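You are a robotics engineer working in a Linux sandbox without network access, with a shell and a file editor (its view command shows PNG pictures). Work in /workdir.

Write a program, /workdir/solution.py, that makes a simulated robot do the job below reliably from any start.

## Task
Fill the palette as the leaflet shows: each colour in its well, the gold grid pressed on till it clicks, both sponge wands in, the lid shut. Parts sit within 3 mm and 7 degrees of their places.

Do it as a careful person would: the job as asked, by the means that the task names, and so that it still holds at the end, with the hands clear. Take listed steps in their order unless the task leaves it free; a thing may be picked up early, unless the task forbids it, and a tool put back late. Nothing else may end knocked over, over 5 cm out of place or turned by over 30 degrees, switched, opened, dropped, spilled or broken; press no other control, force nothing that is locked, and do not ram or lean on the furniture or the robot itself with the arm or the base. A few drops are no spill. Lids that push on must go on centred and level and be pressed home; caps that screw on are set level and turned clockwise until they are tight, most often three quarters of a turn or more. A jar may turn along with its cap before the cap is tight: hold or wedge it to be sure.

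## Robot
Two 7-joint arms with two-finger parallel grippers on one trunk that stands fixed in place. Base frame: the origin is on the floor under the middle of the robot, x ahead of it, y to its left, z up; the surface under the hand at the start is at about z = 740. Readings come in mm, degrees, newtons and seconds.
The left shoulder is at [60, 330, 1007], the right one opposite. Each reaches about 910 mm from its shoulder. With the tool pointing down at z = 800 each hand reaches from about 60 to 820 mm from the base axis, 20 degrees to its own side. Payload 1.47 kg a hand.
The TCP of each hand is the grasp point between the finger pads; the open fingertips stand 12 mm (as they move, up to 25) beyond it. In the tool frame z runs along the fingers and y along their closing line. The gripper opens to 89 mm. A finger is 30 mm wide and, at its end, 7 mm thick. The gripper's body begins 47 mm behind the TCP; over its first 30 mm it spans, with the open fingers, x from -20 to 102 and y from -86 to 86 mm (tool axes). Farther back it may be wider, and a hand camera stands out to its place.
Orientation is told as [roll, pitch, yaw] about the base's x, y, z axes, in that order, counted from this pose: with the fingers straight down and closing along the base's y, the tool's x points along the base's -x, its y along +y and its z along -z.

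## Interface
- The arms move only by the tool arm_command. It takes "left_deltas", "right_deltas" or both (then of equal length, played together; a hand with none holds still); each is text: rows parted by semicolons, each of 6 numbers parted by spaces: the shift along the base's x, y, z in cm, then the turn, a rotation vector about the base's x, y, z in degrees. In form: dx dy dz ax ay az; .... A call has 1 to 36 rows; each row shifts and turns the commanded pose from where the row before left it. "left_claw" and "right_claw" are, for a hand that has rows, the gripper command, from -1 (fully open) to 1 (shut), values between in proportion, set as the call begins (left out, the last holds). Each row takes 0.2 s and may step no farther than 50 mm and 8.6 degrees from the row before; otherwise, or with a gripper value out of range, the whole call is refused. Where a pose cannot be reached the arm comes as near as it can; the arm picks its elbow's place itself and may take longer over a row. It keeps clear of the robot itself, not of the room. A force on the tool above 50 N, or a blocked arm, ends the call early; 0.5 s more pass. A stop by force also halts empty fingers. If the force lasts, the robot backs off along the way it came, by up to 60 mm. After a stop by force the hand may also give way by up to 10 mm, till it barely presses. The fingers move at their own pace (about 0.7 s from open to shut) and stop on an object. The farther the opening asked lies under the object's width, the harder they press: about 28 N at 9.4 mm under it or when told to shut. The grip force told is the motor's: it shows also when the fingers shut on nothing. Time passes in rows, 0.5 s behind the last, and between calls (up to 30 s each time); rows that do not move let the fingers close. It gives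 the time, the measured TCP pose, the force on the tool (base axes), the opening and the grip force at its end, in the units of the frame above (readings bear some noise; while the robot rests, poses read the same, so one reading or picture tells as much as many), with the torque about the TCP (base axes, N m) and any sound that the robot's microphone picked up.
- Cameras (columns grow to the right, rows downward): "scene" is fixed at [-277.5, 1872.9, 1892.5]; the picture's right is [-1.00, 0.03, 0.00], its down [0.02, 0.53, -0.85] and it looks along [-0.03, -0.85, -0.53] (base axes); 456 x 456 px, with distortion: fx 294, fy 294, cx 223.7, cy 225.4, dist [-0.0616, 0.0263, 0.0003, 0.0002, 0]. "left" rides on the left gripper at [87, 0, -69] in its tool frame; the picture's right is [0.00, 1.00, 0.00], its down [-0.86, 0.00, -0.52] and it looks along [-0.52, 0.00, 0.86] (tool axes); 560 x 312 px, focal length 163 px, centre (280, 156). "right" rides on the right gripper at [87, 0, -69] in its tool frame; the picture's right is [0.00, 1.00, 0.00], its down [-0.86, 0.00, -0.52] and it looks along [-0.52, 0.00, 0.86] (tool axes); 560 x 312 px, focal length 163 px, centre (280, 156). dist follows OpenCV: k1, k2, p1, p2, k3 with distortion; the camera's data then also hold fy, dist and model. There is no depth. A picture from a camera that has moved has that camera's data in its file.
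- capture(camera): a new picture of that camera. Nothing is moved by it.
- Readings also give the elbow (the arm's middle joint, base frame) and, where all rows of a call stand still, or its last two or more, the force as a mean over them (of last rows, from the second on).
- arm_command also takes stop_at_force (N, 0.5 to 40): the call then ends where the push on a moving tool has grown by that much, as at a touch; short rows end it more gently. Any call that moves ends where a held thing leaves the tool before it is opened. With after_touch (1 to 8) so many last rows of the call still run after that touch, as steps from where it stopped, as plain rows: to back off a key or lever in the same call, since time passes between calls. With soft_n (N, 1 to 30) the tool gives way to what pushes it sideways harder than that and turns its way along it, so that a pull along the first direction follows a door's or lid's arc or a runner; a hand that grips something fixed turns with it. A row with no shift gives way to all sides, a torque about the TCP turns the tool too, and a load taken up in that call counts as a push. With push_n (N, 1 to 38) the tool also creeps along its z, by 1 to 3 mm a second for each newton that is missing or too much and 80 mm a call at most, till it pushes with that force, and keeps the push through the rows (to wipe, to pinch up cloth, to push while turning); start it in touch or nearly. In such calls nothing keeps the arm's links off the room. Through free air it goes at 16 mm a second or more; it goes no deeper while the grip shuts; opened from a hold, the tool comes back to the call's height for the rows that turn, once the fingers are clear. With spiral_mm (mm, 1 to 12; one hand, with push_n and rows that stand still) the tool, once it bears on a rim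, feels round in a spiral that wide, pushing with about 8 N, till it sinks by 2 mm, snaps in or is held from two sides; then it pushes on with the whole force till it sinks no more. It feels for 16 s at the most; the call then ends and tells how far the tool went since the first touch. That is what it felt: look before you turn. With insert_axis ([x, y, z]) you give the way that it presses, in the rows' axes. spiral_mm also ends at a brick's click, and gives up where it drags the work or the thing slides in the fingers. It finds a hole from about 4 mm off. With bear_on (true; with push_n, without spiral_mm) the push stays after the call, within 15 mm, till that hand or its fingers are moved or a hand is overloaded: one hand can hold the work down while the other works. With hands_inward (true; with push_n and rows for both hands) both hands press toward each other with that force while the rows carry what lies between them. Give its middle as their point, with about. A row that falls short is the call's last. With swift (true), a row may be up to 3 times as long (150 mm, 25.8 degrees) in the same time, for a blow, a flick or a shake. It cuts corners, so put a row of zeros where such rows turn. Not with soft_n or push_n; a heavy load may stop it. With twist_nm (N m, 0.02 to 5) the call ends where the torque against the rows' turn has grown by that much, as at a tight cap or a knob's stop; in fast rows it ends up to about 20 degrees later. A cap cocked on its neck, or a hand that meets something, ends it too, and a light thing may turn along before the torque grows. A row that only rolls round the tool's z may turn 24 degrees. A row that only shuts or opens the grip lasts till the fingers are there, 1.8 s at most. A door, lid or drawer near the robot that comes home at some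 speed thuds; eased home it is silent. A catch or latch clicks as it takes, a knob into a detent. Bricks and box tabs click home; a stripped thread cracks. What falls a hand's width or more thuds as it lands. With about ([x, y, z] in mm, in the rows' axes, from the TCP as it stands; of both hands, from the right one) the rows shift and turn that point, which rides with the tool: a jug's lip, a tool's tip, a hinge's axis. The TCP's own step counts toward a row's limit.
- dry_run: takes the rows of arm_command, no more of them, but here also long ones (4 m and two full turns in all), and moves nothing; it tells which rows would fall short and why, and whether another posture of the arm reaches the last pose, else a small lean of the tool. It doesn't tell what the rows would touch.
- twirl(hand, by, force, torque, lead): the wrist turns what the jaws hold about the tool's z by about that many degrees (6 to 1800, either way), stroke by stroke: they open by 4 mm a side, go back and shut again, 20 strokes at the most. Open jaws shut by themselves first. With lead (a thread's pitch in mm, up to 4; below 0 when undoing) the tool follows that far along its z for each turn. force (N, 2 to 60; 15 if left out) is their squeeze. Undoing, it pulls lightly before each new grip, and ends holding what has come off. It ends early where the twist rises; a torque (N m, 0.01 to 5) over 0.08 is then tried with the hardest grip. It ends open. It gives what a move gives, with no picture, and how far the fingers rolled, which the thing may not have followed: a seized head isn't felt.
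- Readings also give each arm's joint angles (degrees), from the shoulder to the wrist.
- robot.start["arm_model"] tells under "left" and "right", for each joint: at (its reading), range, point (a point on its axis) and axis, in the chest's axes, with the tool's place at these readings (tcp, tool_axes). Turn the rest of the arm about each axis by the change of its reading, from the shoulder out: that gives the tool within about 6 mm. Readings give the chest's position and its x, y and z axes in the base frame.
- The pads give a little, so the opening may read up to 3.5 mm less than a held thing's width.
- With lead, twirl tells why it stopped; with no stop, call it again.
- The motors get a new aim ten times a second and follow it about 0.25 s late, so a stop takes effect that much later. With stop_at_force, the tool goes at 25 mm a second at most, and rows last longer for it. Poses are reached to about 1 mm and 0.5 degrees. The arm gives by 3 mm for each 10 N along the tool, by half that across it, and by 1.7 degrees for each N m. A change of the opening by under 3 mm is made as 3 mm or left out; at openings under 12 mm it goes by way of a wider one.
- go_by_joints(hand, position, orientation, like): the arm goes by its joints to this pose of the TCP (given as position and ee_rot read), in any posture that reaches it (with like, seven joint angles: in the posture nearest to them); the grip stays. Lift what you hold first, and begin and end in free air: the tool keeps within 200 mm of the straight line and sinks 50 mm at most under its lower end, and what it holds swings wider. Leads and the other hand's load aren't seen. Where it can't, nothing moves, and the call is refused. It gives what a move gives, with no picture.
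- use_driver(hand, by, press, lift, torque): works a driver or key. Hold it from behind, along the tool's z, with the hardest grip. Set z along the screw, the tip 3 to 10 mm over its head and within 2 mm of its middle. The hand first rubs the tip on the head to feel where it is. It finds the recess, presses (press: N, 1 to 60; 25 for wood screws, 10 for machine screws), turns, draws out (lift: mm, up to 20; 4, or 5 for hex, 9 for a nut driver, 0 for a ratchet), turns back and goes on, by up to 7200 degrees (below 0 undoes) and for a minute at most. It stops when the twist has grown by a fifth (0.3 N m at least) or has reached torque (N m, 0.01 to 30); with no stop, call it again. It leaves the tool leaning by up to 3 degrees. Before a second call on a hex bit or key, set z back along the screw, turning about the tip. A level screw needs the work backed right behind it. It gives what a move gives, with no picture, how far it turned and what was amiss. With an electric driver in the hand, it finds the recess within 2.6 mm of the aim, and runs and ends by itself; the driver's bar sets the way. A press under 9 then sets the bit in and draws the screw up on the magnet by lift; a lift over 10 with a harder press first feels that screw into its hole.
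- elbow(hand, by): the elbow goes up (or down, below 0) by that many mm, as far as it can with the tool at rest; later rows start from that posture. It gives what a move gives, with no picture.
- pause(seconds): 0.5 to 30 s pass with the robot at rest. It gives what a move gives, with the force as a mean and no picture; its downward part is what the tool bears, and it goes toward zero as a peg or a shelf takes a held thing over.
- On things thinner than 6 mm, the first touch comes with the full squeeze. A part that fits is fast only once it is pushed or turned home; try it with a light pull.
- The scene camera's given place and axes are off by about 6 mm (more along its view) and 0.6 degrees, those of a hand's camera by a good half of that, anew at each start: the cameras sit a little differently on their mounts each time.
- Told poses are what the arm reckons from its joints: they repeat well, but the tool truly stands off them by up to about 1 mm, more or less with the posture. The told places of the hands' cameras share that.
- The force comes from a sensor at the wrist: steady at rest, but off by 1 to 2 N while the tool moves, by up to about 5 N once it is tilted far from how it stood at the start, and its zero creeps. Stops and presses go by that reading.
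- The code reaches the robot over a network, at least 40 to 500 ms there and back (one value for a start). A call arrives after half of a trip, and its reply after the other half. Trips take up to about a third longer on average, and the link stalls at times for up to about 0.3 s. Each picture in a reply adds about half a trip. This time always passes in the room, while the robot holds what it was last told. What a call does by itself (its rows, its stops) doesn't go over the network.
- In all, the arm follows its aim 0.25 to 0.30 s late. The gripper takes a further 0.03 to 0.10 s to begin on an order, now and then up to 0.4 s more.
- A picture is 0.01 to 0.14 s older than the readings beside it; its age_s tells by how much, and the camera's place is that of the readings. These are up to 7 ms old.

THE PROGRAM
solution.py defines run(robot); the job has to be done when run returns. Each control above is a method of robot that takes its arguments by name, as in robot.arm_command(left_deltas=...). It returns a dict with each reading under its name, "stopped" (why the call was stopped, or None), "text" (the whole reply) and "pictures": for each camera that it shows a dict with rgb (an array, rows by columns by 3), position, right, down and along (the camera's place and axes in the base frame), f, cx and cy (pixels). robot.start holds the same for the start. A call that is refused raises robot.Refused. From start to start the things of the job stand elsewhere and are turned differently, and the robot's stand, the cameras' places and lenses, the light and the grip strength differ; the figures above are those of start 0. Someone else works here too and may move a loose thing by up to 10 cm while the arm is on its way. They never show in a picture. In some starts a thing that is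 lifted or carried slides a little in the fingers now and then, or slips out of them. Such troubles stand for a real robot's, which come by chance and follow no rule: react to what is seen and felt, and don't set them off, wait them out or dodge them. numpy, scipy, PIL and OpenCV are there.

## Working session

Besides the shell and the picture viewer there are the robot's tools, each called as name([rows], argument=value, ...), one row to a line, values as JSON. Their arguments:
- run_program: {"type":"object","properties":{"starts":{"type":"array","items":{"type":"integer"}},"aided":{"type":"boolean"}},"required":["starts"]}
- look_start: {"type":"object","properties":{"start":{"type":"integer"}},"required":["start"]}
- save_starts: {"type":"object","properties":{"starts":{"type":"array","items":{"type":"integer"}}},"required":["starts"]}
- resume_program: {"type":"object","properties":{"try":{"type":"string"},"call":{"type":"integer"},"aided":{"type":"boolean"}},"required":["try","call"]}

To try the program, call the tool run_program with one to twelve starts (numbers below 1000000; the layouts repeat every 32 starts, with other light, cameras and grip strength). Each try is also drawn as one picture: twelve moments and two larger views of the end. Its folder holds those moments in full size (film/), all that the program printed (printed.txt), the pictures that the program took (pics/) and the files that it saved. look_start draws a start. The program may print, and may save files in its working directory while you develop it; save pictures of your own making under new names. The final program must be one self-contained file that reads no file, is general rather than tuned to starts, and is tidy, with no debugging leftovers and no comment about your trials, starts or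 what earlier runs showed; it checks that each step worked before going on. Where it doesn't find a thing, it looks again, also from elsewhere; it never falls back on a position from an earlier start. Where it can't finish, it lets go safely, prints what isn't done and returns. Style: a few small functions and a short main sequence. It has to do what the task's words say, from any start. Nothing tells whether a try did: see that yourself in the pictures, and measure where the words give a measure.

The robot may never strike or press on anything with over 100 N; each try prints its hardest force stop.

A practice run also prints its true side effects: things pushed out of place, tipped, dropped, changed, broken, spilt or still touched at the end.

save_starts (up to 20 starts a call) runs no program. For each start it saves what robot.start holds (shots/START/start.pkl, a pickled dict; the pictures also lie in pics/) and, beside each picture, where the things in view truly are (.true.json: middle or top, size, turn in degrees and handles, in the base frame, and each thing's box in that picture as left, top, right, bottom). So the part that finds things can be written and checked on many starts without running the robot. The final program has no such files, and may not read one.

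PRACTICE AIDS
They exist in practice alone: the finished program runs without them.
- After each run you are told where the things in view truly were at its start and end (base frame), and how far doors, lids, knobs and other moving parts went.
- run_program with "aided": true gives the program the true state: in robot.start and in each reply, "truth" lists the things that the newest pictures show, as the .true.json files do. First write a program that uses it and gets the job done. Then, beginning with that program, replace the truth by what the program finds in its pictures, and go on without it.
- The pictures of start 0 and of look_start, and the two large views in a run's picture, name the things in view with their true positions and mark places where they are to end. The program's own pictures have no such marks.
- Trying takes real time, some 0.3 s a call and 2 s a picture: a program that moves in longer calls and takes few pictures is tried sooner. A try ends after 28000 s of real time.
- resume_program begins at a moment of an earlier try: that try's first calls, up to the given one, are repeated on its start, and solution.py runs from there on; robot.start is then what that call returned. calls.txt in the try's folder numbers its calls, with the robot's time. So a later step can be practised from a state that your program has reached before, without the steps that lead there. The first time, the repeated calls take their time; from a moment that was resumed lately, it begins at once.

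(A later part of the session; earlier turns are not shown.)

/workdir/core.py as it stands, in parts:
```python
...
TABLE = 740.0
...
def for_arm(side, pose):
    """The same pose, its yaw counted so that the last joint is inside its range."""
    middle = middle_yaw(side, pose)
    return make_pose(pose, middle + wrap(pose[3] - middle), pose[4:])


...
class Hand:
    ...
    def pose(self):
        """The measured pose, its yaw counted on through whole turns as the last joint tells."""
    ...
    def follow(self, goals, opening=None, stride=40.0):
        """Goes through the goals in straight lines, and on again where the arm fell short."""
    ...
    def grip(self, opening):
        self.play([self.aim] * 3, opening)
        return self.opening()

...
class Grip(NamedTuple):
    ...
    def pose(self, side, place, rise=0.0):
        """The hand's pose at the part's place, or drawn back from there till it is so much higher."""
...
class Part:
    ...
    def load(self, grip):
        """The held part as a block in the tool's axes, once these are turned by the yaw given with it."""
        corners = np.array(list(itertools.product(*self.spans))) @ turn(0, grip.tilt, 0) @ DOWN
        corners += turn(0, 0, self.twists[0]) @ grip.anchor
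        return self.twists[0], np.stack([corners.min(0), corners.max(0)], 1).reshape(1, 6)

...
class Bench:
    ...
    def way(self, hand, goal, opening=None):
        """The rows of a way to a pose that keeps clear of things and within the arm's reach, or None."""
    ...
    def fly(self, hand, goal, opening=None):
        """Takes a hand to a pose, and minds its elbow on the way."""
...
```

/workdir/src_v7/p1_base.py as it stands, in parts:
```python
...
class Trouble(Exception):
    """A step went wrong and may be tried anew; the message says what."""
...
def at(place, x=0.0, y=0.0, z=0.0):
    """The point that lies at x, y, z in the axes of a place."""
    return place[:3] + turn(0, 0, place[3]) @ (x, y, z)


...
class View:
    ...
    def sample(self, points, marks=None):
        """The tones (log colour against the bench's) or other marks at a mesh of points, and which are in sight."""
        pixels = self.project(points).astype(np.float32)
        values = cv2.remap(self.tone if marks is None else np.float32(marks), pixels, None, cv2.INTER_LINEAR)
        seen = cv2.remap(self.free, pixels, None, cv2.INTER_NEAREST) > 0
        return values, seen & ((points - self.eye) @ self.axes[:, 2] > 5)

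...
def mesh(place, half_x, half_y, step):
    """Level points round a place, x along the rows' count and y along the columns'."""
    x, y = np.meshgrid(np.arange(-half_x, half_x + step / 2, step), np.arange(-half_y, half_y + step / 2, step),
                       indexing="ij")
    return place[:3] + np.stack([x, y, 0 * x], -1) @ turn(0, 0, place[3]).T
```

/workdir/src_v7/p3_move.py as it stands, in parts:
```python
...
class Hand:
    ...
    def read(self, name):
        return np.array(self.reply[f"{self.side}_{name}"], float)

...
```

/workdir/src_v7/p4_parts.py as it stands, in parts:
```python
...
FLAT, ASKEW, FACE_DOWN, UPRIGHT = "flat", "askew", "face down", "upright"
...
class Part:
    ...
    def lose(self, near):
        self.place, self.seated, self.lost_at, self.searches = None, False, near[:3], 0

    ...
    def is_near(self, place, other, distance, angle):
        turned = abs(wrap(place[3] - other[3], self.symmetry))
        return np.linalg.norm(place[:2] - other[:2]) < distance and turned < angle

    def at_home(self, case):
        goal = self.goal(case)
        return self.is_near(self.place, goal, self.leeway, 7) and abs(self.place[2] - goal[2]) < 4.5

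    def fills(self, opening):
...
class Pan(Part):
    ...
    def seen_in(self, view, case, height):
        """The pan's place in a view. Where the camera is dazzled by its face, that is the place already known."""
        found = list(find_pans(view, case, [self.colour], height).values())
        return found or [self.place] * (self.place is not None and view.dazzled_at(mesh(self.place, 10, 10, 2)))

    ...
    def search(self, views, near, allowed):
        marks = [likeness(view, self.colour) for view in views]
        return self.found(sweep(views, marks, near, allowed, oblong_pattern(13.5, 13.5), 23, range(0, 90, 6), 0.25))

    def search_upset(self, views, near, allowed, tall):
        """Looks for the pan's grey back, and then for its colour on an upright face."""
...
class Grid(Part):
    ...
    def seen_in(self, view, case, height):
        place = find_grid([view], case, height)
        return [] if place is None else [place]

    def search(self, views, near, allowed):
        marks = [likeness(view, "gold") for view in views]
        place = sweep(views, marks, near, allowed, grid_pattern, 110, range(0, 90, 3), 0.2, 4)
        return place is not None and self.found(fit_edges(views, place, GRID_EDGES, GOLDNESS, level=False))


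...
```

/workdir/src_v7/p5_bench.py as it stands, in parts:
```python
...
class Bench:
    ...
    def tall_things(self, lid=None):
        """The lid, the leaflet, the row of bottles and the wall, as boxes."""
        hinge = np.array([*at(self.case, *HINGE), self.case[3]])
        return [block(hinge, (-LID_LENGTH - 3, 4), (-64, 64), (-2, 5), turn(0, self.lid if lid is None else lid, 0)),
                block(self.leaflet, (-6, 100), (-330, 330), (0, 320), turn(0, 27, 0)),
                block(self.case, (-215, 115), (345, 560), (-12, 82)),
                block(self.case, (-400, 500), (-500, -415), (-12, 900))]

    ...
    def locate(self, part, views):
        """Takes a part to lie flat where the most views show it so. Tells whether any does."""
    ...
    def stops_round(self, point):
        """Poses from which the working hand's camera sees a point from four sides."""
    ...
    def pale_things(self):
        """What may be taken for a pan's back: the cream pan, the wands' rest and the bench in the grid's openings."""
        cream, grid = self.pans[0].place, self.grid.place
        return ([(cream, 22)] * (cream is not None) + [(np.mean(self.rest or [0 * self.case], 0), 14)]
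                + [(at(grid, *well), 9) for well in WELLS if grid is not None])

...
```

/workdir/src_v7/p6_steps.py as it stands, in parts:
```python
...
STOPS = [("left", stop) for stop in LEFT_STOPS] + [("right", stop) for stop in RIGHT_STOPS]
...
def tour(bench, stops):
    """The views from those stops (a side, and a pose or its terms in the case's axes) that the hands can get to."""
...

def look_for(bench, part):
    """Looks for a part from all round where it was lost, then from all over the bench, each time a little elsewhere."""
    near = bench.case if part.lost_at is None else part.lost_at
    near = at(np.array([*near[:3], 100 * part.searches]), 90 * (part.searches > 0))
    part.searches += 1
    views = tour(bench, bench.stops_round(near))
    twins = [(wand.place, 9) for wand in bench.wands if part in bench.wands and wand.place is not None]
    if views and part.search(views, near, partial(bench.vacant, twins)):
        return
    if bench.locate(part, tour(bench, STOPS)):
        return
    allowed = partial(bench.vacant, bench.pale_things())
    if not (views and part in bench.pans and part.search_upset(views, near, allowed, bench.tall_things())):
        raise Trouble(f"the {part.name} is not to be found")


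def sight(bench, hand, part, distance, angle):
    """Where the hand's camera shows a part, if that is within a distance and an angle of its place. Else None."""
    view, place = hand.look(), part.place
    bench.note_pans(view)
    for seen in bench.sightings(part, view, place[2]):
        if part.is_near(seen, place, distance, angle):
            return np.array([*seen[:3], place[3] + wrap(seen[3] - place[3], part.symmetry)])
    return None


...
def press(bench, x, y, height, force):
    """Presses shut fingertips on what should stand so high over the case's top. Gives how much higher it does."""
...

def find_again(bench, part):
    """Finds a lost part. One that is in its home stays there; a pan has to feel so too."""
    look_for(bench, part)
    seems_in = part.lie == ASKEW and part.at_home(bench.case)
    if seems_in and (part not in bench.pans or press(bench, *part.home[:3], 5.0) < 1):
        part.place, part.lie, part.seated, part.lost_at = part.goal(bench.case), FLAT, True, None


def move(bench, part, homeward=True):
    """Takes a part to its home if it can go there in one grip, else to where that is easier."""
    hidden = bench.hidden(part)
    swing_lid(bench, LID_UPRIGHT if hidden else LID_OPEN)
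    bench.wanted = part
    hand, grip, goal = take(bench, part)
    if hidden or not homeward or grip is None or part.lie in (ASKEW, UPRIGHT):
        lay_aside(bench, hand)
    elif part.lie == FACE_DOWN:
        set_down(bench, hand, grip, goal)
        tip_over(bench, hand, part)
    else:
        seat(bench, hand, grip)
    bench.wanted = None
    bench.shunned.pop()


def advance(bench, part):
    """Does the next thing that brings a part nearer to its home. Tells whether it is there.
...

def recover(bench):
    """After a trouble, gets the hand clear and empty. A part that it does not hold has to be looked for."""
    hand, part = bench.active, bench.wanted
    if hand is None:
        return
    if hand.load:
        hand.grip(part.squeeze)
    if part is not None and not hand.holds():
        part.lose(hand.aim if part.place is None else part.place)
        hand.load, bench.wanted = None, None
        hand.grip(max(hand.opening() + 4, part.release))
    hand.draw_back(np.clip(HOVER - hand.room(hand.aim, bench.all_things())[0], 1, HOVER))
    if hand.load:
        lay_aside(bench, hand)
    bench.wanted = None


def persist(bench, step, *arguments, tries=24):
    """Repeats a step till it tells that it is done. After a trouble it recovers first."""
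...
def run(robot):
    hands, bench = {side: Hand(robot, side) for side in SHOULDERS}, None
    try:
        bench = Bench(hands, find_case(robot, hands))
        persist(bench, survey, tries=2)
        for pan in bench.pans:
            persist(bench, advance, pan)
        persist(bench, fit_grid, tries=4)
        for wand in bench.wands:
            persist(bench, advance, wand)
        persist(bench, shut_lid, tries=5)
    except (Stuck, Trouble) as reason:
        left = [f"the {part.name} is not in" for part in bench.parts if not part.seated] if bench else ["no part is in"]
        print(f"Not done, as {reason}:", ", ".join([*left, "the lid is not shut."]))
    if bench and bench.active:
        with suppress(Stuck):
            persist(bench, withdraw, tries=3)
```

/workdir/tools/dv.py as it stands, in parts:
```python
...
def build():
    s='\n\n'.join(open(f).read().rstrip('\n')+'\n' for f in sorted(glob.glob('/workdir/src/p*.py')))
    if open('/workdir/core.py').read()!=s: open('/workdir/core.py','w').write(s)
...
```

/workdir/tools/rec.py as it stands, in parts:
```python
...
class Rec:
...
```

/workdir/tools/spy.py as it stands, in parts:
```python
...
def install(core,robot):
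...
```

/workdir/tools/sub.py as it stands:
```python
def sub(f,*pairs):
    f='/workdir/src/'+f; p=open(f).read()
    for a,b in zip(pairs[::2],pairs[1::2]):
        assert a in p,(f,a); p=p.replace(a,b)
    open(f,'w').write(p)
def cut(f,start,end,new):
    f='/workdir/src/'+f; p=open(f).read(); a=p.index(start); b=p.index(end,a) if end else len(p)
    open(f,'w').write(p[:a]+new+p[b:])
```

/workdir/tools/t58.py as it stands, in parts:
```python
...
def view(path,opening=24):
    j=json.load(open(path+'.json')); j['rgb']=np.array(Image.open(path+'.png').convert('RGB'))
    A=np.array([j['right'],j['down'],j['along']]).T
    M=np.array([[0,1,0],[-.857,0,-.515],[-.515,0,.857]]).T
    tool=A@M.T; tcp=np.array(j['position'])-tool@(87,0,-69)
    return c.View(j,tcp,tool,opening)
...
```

View /workdir/view/w2048.png

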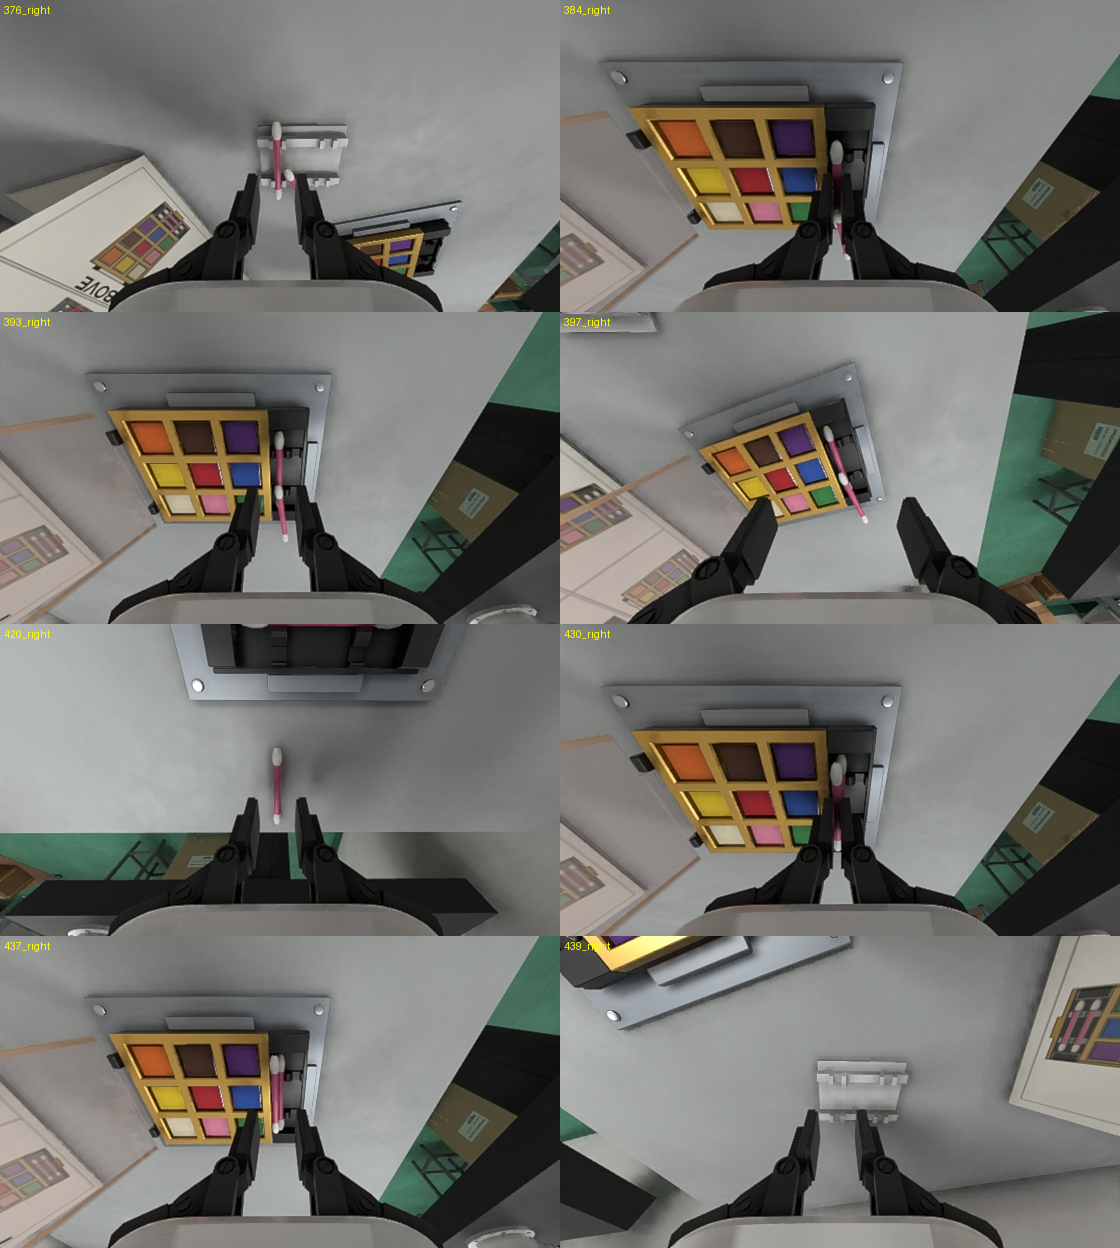

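```bash
cd /workdir && python - <<'E'
import json,glob,os,sys
sys.path[:0]=['/workdir','/workdir/tools']
import numpy as np, cv2, core as c
from t58 import view
from PIL import Image, ImageDraw
d='/workdir/runs/043_start2048/pics/'
P=sorted([p[:-5] for p in glob.glob(d+'*.json') if 'scene' not in p],key=lambda p:int(os.path.basename(p).split('_')[0]))
tiles=[]
for p in P[:57]:
    v=view(p,40); pts=c.mesh(np.array([690,-255,752,0.]),90,110,1.0)[::-1,::-1]
    vals,seen=v.sample(pts,v.rgb)
    if seen[50:130,60:160].mean()>0.6 and np.linalg.norm(v.eye-(690,-260,750))<420:
        im=Image.fromarray(np.uint8(vals*seen[...,None])); ImageDraw.Draw(im).text((2,2),os.path.basename(p),fill='yellow'); tiles.append(im)
print(len(tiles)); w,h=tiles[0].size; n=6
o=Image.new('RGB',(n*w,(len(tiles)+n-1)//n*h))
for i,m in enumerate(tiles): o.paste(m,((i%n)*w,(i//n)*h))
o.save('view/w2048b.png')
E
```

```text
33
```

View /workdir/view/w2048b.png

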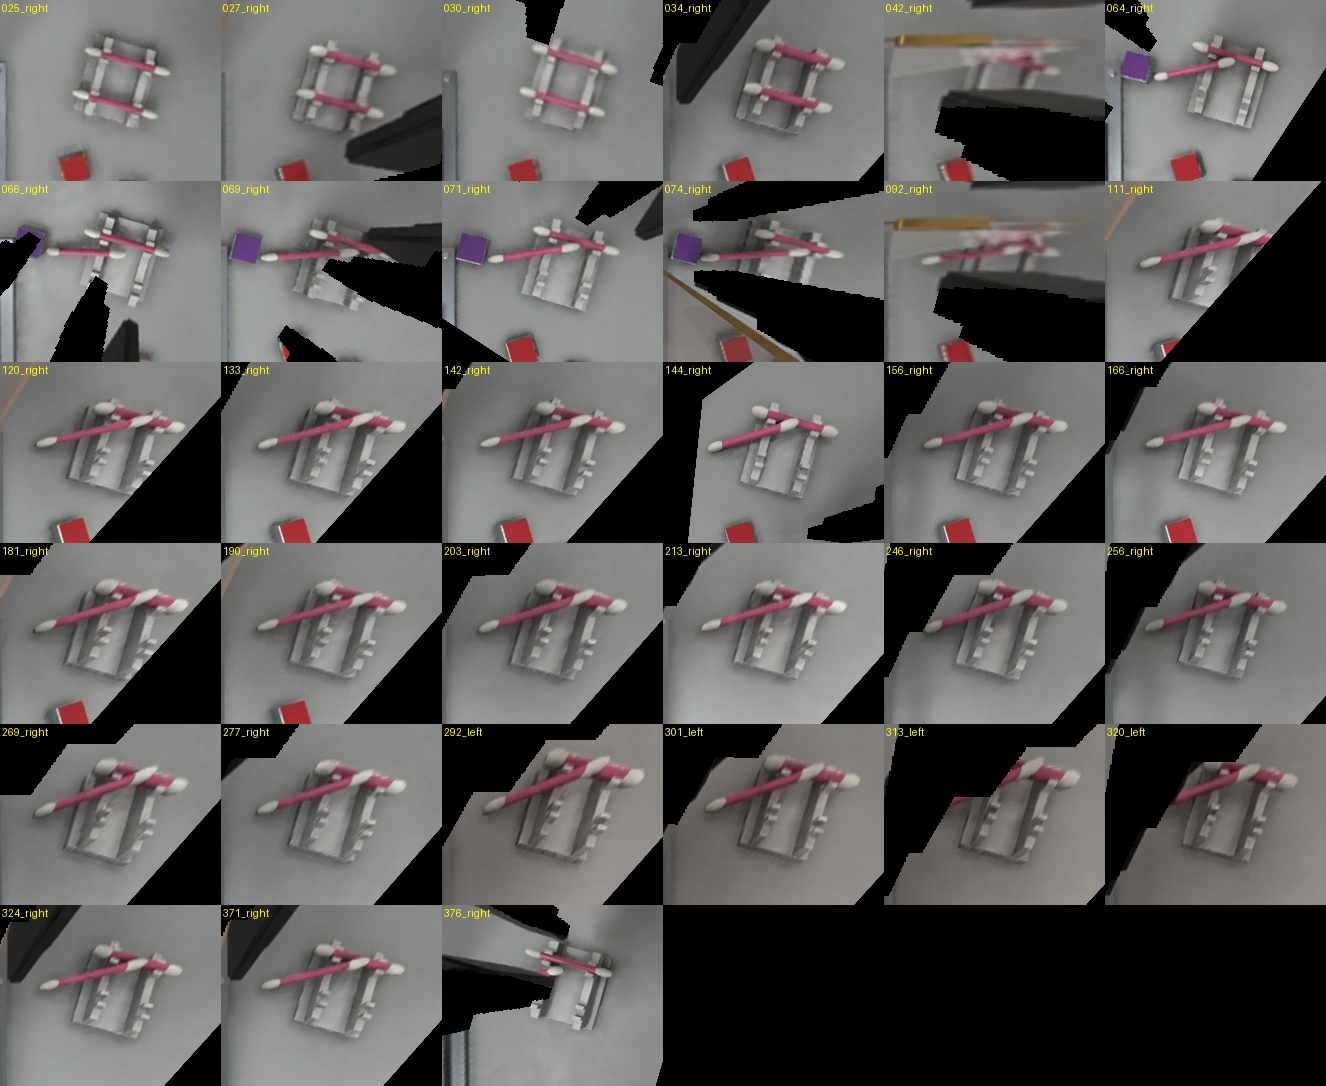

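```bash
cd /workdir && cat tools/sub.py; cat tools/stagesol.py; cat tools/devsol.py; cat tools/rimsol.py | head -50
```

```text
def sub(f,*pairs):
    f='/workdir/src/'+f; p=open(f).read()
    for a,b in zip(pairs[::2],pairs[1::2]):
        assert a in p,(f,a); p=p.replace(a,b)
    open(f,'w').write(p)
def cut(f,start,end,new):
    f='/workdir/src/'+f; p=open(f).read(); a=p.index(start); b=p.index(end,a) if end else len(p)
    open(f,'w').write(p[:a]+new+p[b:])
import sys,time; sys.path[:0]=['/workdir','/workdir/tools']
import core, numpy as np
from rec import Rec
import spy, stage
def run(robot):
    robot=Rec(robot); spy.install(core,robot); stage.install(core,robot,dict(Pan=0.3,Grid=0.8,Wand=0.7),7,0.4)
    core.run(robot)
import sys,time; sys.path[:0]=['/workdir','/workdir/tools']
import core, numpy as np
from rec import Rec
import spy
def run(robot):
    robot=Rec(robot); spy.install(core,robot)
    core.run(robot)
import sys,time; sys.path[:0]=['/workdir','/workdir/tools']
import core, numpy as np
from rec import Rec
import spy
def run(robot):
    robot=Rec(robot); spy.install(core,robot)
    rng=np.random.default_rng(int(abs(robot.start['right_position'][0])*10+abs(robot.start['left_position'][1])*1000))
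    low=core.lower_home; done=set()
    def l2(bench,hand,part,grip):
        if part in bench.pans[3:] and part.name not in done:
            done.add(part.name)
            g=grip.pose(hand.side,part.goal(bench.case),core.CLEARANCE)
            r,a=rng.uniform(2,9),rng.uniform(0,6.28); d=np.array([r*np.cos(a),r*np.sin(a),0,rng.normal()*3,0,0])
            hand.follow([g+d]); hand.grip(36)
            core.print('STAGED drop',part.name,d.round()[[0,1,3]])
            raise core.Trouble('staged')
        return low(bench,hand,part,grip)
    core.lower_home=l2
    core.run(robot)
```

```bash
cd /workdir && ls src && python - <<'E'
import sys,glob; sys.path[:0]=['/workdir/tools']
from sub import sub,cut
def where(t): 
    f=[p.split('/')[-1] for p in sorted(glob.glob('/workdir/src/p*.py')) if t in open(p).read()]; assert len(f)==1,(t,f); return f[0]
sub(where('def at_home'),'''    def at_home(self, case):
        goal = self.goal(case)
        return self.is_near(self.place, goal, self.leeway, 7) and abs(self.place[2] - goal[2]) < 4.5
''','''    def is_home(self, case, place):
        goal = self.goal(case)
        return self.is_near(place, goal, self.leeway, 7) and abs(place[2] - goal[2]) < 4.5
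''')
cut(where('def look_for'),'def look_for','def sight(bench','''def look_round(bench, part, near):
    """Looks for a part from all round a point. Gives whether it was found, and the views."""
    views = tour(bench, bench.stops_round(near))
    twins = [(wand.place, 9) for wand in bench.wands if part in bench.wands and wand is not part
             and wand.place is not None]
    return bool(views) and part.search(views, near, partial(bench.vacant, twins)), views


def look_for(bench, part):
    """Looks for a part from all round where it was lost, then from all over the bench, each time a little elsewhere."""
    near = bench.case if part.lost_at is None else part.lost_at
    near = at(np.array([*near[:3], 100 * part.searches]), 90 * (part.searches > 0))
    part.searches += 1
    found, views = look_round(bench, part, near)
    if found:
        return
    if bench.locate(part, tour(bench, STOPS)):
        if part in bench.wands:
            look_round(bench, part, part.place)
        return
    allowed = partial(bench.vacant, bench.pale_things())
    if not (views and part in bench.pans and part.search_upset(views, near, allowed, bench.tall_things())):
        raise Trouble(f"the {part.name} is not to be found")


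''')
cut(where('def find_again'),'def find_again','def move(bench','''def find_again(bench, part):
    """Finds a lost part. One that is in its home stays there; a pan has to feel so too, and a wand may be in either."""
    look_for(bench, part)
    for owner in bench.wands if part in bench.wands else [part]:
        seems_in = part.lie == ASKEW and not owner.seated and owner.is_home(bench.case, part.place)
        if seems_in and (part not in bench.pans or press(bench, *part.home[:3], 5.0) < 1):
            part.place, part.lie, part.lost_at = owner.place, owner.lie, owner.lost_at
            owner.place, owner.lie, owner.seated = owner.goal(bench.case), FLAT, True
            return


''')
f=where('def recover')
sub(f,'def recover(bench):','''def check_wands(bench):
    """Takes any wand for lost that is no longer seen in its place, unless a search has just found it there."""
    views = []
    for wand in bench.wands:
        if wand.place is not None and wand.lost_at is None:
            for stop in [*bench.stops_round(wand.place)[:2], None]:
                seen = [place for view in views for place in wand.seen_in(view, bench.case, wand.place[2])]
                if any(wand.is_near(place, wand.place, 5.0, 7.0) for place in seen):
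                    break
                if stop is None:
                    wand.lose(wand.place)
                else:
                    views += tour(bench, [stop])


def lay_wands(bench):
    """Goes on with the wands, and makes sure of both before each try. Tells whether both are in."""
    check_wands(bench)
    loose = [wand for wand in bench.wands if not wand.seated]
    if loose:
        advance(bench, loose[0])
    return not loose


def recover(bench):''',
'''        for wand in bench.wands:
            persist(bench, advance, wand)
''','''        persist(bench, lay_wands, tries=32)
''')
E
grep -n "lost_at" src/*.py
```

```text
p1_base.py
p2_find.py
p3_move.py
p4_parts.py
p5_bench.py
p6_steps.py
src/p4_parts.py:43:        self.lost_at, self.searches = None, 0
src/p4_parts.py:47:        self.place, self.seated, self.lost_at, self.searches = None, False, near[:3], 0
src/p6_steps.py:62:    near = bench.case if part.lost_at is None else part.lost_at
src/p6_steps.py:113:    if place is None and part.lost_at is None:
src/p6_steps.py:122:    hand.load, part.place, part.lost_at = (part, grip._replace(anchor=anchor)), None, None
src/p6_steps.py:283:            part.place, part.lie, part.lost_at = owner.place, owner.lie, owner.lost_at
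src/p6_steps.py:311:    lost = [other for other in loose if other.place is None and (other is part or other.lost_at is not None)]
src/p6_steps.py:363:        if wand.place is not None and wand.lost_at is None:
```

```bash
cd /workdir && python - <<'E'
import sys,glob; sys.path[:0]=['/workdir/tools']
from sub import sub,cut
cut('p6_steps.py','def check_wands','def lay_wands','''def check_wands(bench):
    """Takes any wand for lost that is no longer seen in its place, unless a search has just found it there."""
    for wand in [wand for wand in bench.wands if wand.place is not None and wand.lost_at is None]:
        stops = sorted(bench.stops_round(wand.place), key=lambda stop: abs(stop[1][3] - bench.active.aim[3]))
        views = (view for stop in stops[:2] for view in tour(bench, [stop]))
        seen = (place for view in views for place in wand.seen_in(view, bench.case, wand.place[2]))
        if stops and not any(wand.is_near(place, wand.place, 5.0, 7.0) for place in seen):
            print(f"the {wand.name} has been displaced")
            wand.lose(wand.place)


''')
E
python tools/dv.py; awk 'length>120' core.py; diff candidate_v7.py core.py | grep -c '^[<>]'; cat tools/spy.py | head -60; cat tools/stage.py
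```

```text
53
"""dev: notes in trace.txt on entering the steps, and truth comparisons"""
import numpy as np,time,builtins
def install(core,robot):
    t=robot.t
    def note(*a): print('#',*a,file=t,flush=True)
    def pr(*a): builtins.print(f'[{robot.n}]',*a); note('PRINT',*a)
    core.print=pr
    def fmt(x):
        if isinstance(x,np.ndarray): return str(x.round(1).tolist())
        if isinstance(x,core.Grip): return f'G({fmt(x.anchor)},{x.twist},{x.tilt},{x.roll})'
        if isinstance(x,core.Part): return f'{x.name}@{fmt(x.place)}'
        if isinstance(x,core.Hand): return x.side
        if isinstance(x,(tuple,list)): return '('+','.join(map(fmt,x))+')'
        if isinstance(x,(core.Bench,core.View)): return '.'
        if isinstance(x,float): return f'{x:.2f}'
        return str(x)
    def wrapf(owner,name,extra=None):
        f=getattr(owner,name)
        def g(*a,**k):
            note('>',name,*map(fmt,a)); t0=time.process_time()
            r=f(*a,**k); note('<',name,fmt(r),extra(*a) if extra else '',f'cpu {time.process_time()-t0:.1f}'); return r
        setattr(owner,name,g)
    for n in 'sight take release lay_aside lower_home seat press over_lid shut_lid recover lid_angle tip_over set_down check_pans'.split(): wrapf(core,n)
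    wrapf(core,'look_for',lambda b,p:fmt(p)+' '+p.lie)
    wrapf(core,'survey',lambda b:fmt([b.case,b.leaflet,*b.parts]))
    wrapf(core.Bench,'remeasure',lambda b,*a:fmt(b.case))
    for c in(core.Pan,core.Wand): wrapf(c,'seen_held')
"""dev: stages drops of held parts, to exercise the recovery"""
import numpy as np
def install(core,robot,chance,most=8,flip=0.0):
    from core import Trouble,Hand,Bench,along,make_pose,at,for_arm,TABLE
    rng=np.random.default_rng(int(abs(robot.start['right_position'][0])*10+abs(robot.start['left_position'][1])*1000)+int(robot.start['pictures']['left']['rgb'][100,100].sum()))
    seat=core.seat; n=[0]; done={}
    def s2(bench,hand,grip):
        part=hand.load[0]; kind=type(part).__name__
        if n[0]<most and done.get(part.name,0)<1 and rng.random()<chance[kind]:
            done[part.name]=1; n[0]+=1
            spots=[at(bench.case,rng.uniform(-110,60),rng.uniform(-100,100))]*4
            if kind=='Grid': spots=[at(bench.case,rng.uniform(-130,-10),rng.uniform(-140,140))]
            if kind=='Pan':
                spots+=[at(bench.grid.place,*rng.uniform(-65,65,2))]*2+[at(bench.rest[0],*rng.uniform(-40,40,2))]
                spots+=[at(p.place,*rng.uniform(-20,20,2)) for p in bench.pans if p.place is not None and not p.seated][:1]
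            spot=spots[rng.integers(len(spots))]
            goal=hand.aim.copy(); goal[:2]=spot[:2]; goal[2]=TABLE+rng.uniform(70,100)
            for k in range(20):
                g=goal.copy(); g[3]+=rng.uniform(-60,60)*(1+k/5); g[4:]=rng.uniform(-1,1,2)*(25 if kind=='Pan' else 4)*(rng.random()<flip)
                g=for_arm(hand.side,g)
                if hand.room(g,bench.all_things(),part.approach+10)[0]>8 and bench.way(hand,g) is not None:
                    bench.fly(hand,g); hand.grip(part.approach+4)
                    core.print('STAGED drop',part.name,g.round())
                    raise Trouble('staged')
        return seat(bench,hand,grip)
    core.seat=s2
```

```bash
cd /workdir && cat > tools/wandsol.py <<'E'
import sys,time; sys.path[:0]=['/workdir','/workdir/tools']
import core, numpy as np
from rec import Rec
import spy
from core import at,TABLE,for_arm,Trouble
def run(robot):
    robot=Rec(robot); spy.install(core,robot)
    rng=np.random.default_rng(int(abs(robot.start['right_position'][0])*10+abs(robot.start['left_position'][1])*1000)+int(robot.start['pictures']['left']['rgb'][100,100].sum()))
    mode=['wrong slot','on twin','pan on rest','pan on rest','second over tray','first over tray'][rng.integers(6)]
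    core.print('MODE',mode)
    seat=core.seat; done=[]
    def drop(bench,hand,part,g):
        bench.fly(hand,for_arm(hand.side,g)); hand.grip(part.approach+4); done.append(1)
        core.print('STAGED drop',part.name,g.round()); raise Trouble('staged')
    def s2(bench,hand,grip):
        part=hand.load[0]; inner,outer=bench.wands
        if not done:
            if mode=='wrong slot' and part is inner:
                g=grip.pose(hand.side,outer.goal(bench.case),core.CLEARANCE); bench.fly(hand,grip.pose(hand.side,outer.goal(bench.case),core.HOVER)); hand.follow([g]); hand.grip(14); done.append(1); core.print('STAGED'); raise Trouble('staged')
            if mode=='on twin' and part is inner:
                drop(bench,hand,part,grip.pose(hand.side,outer.place+(*rng.uniform(-12,12,2),0,rng.uniform(-40,40)),core.HOVER))
            if mode=='second over tray' and part is outer or mode=='first over tray' and part is inner:
                drop(bench,hand,part,grip.pose(hand.side,inner.goal(bench.case)+(rng.uniform(-14,3),rng.uniform(-15,15),0,rng.uniform(-10,10)),core.HOVER))
            if mode=='pan on rest' and part in bench.pans and hand.side=='right':
                w=bench.wands[rng.integers(2)].place; g=hand.aim.copy(); g[:2]=at(w,rng.choice([-1,1])*rng.uniform(30,42))[:2]; g[2]=TABLE+rng.uniform(100,130)
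                if bench.way(hand,for_arm('right',g)) is not None: drop(bench,hand,part,g)
        return seat(bench,hand,grip)
    core.seat=s2
    core.run(robot)
E
cp tools/wandsol.py solution.py
```

```text
(no output)
```

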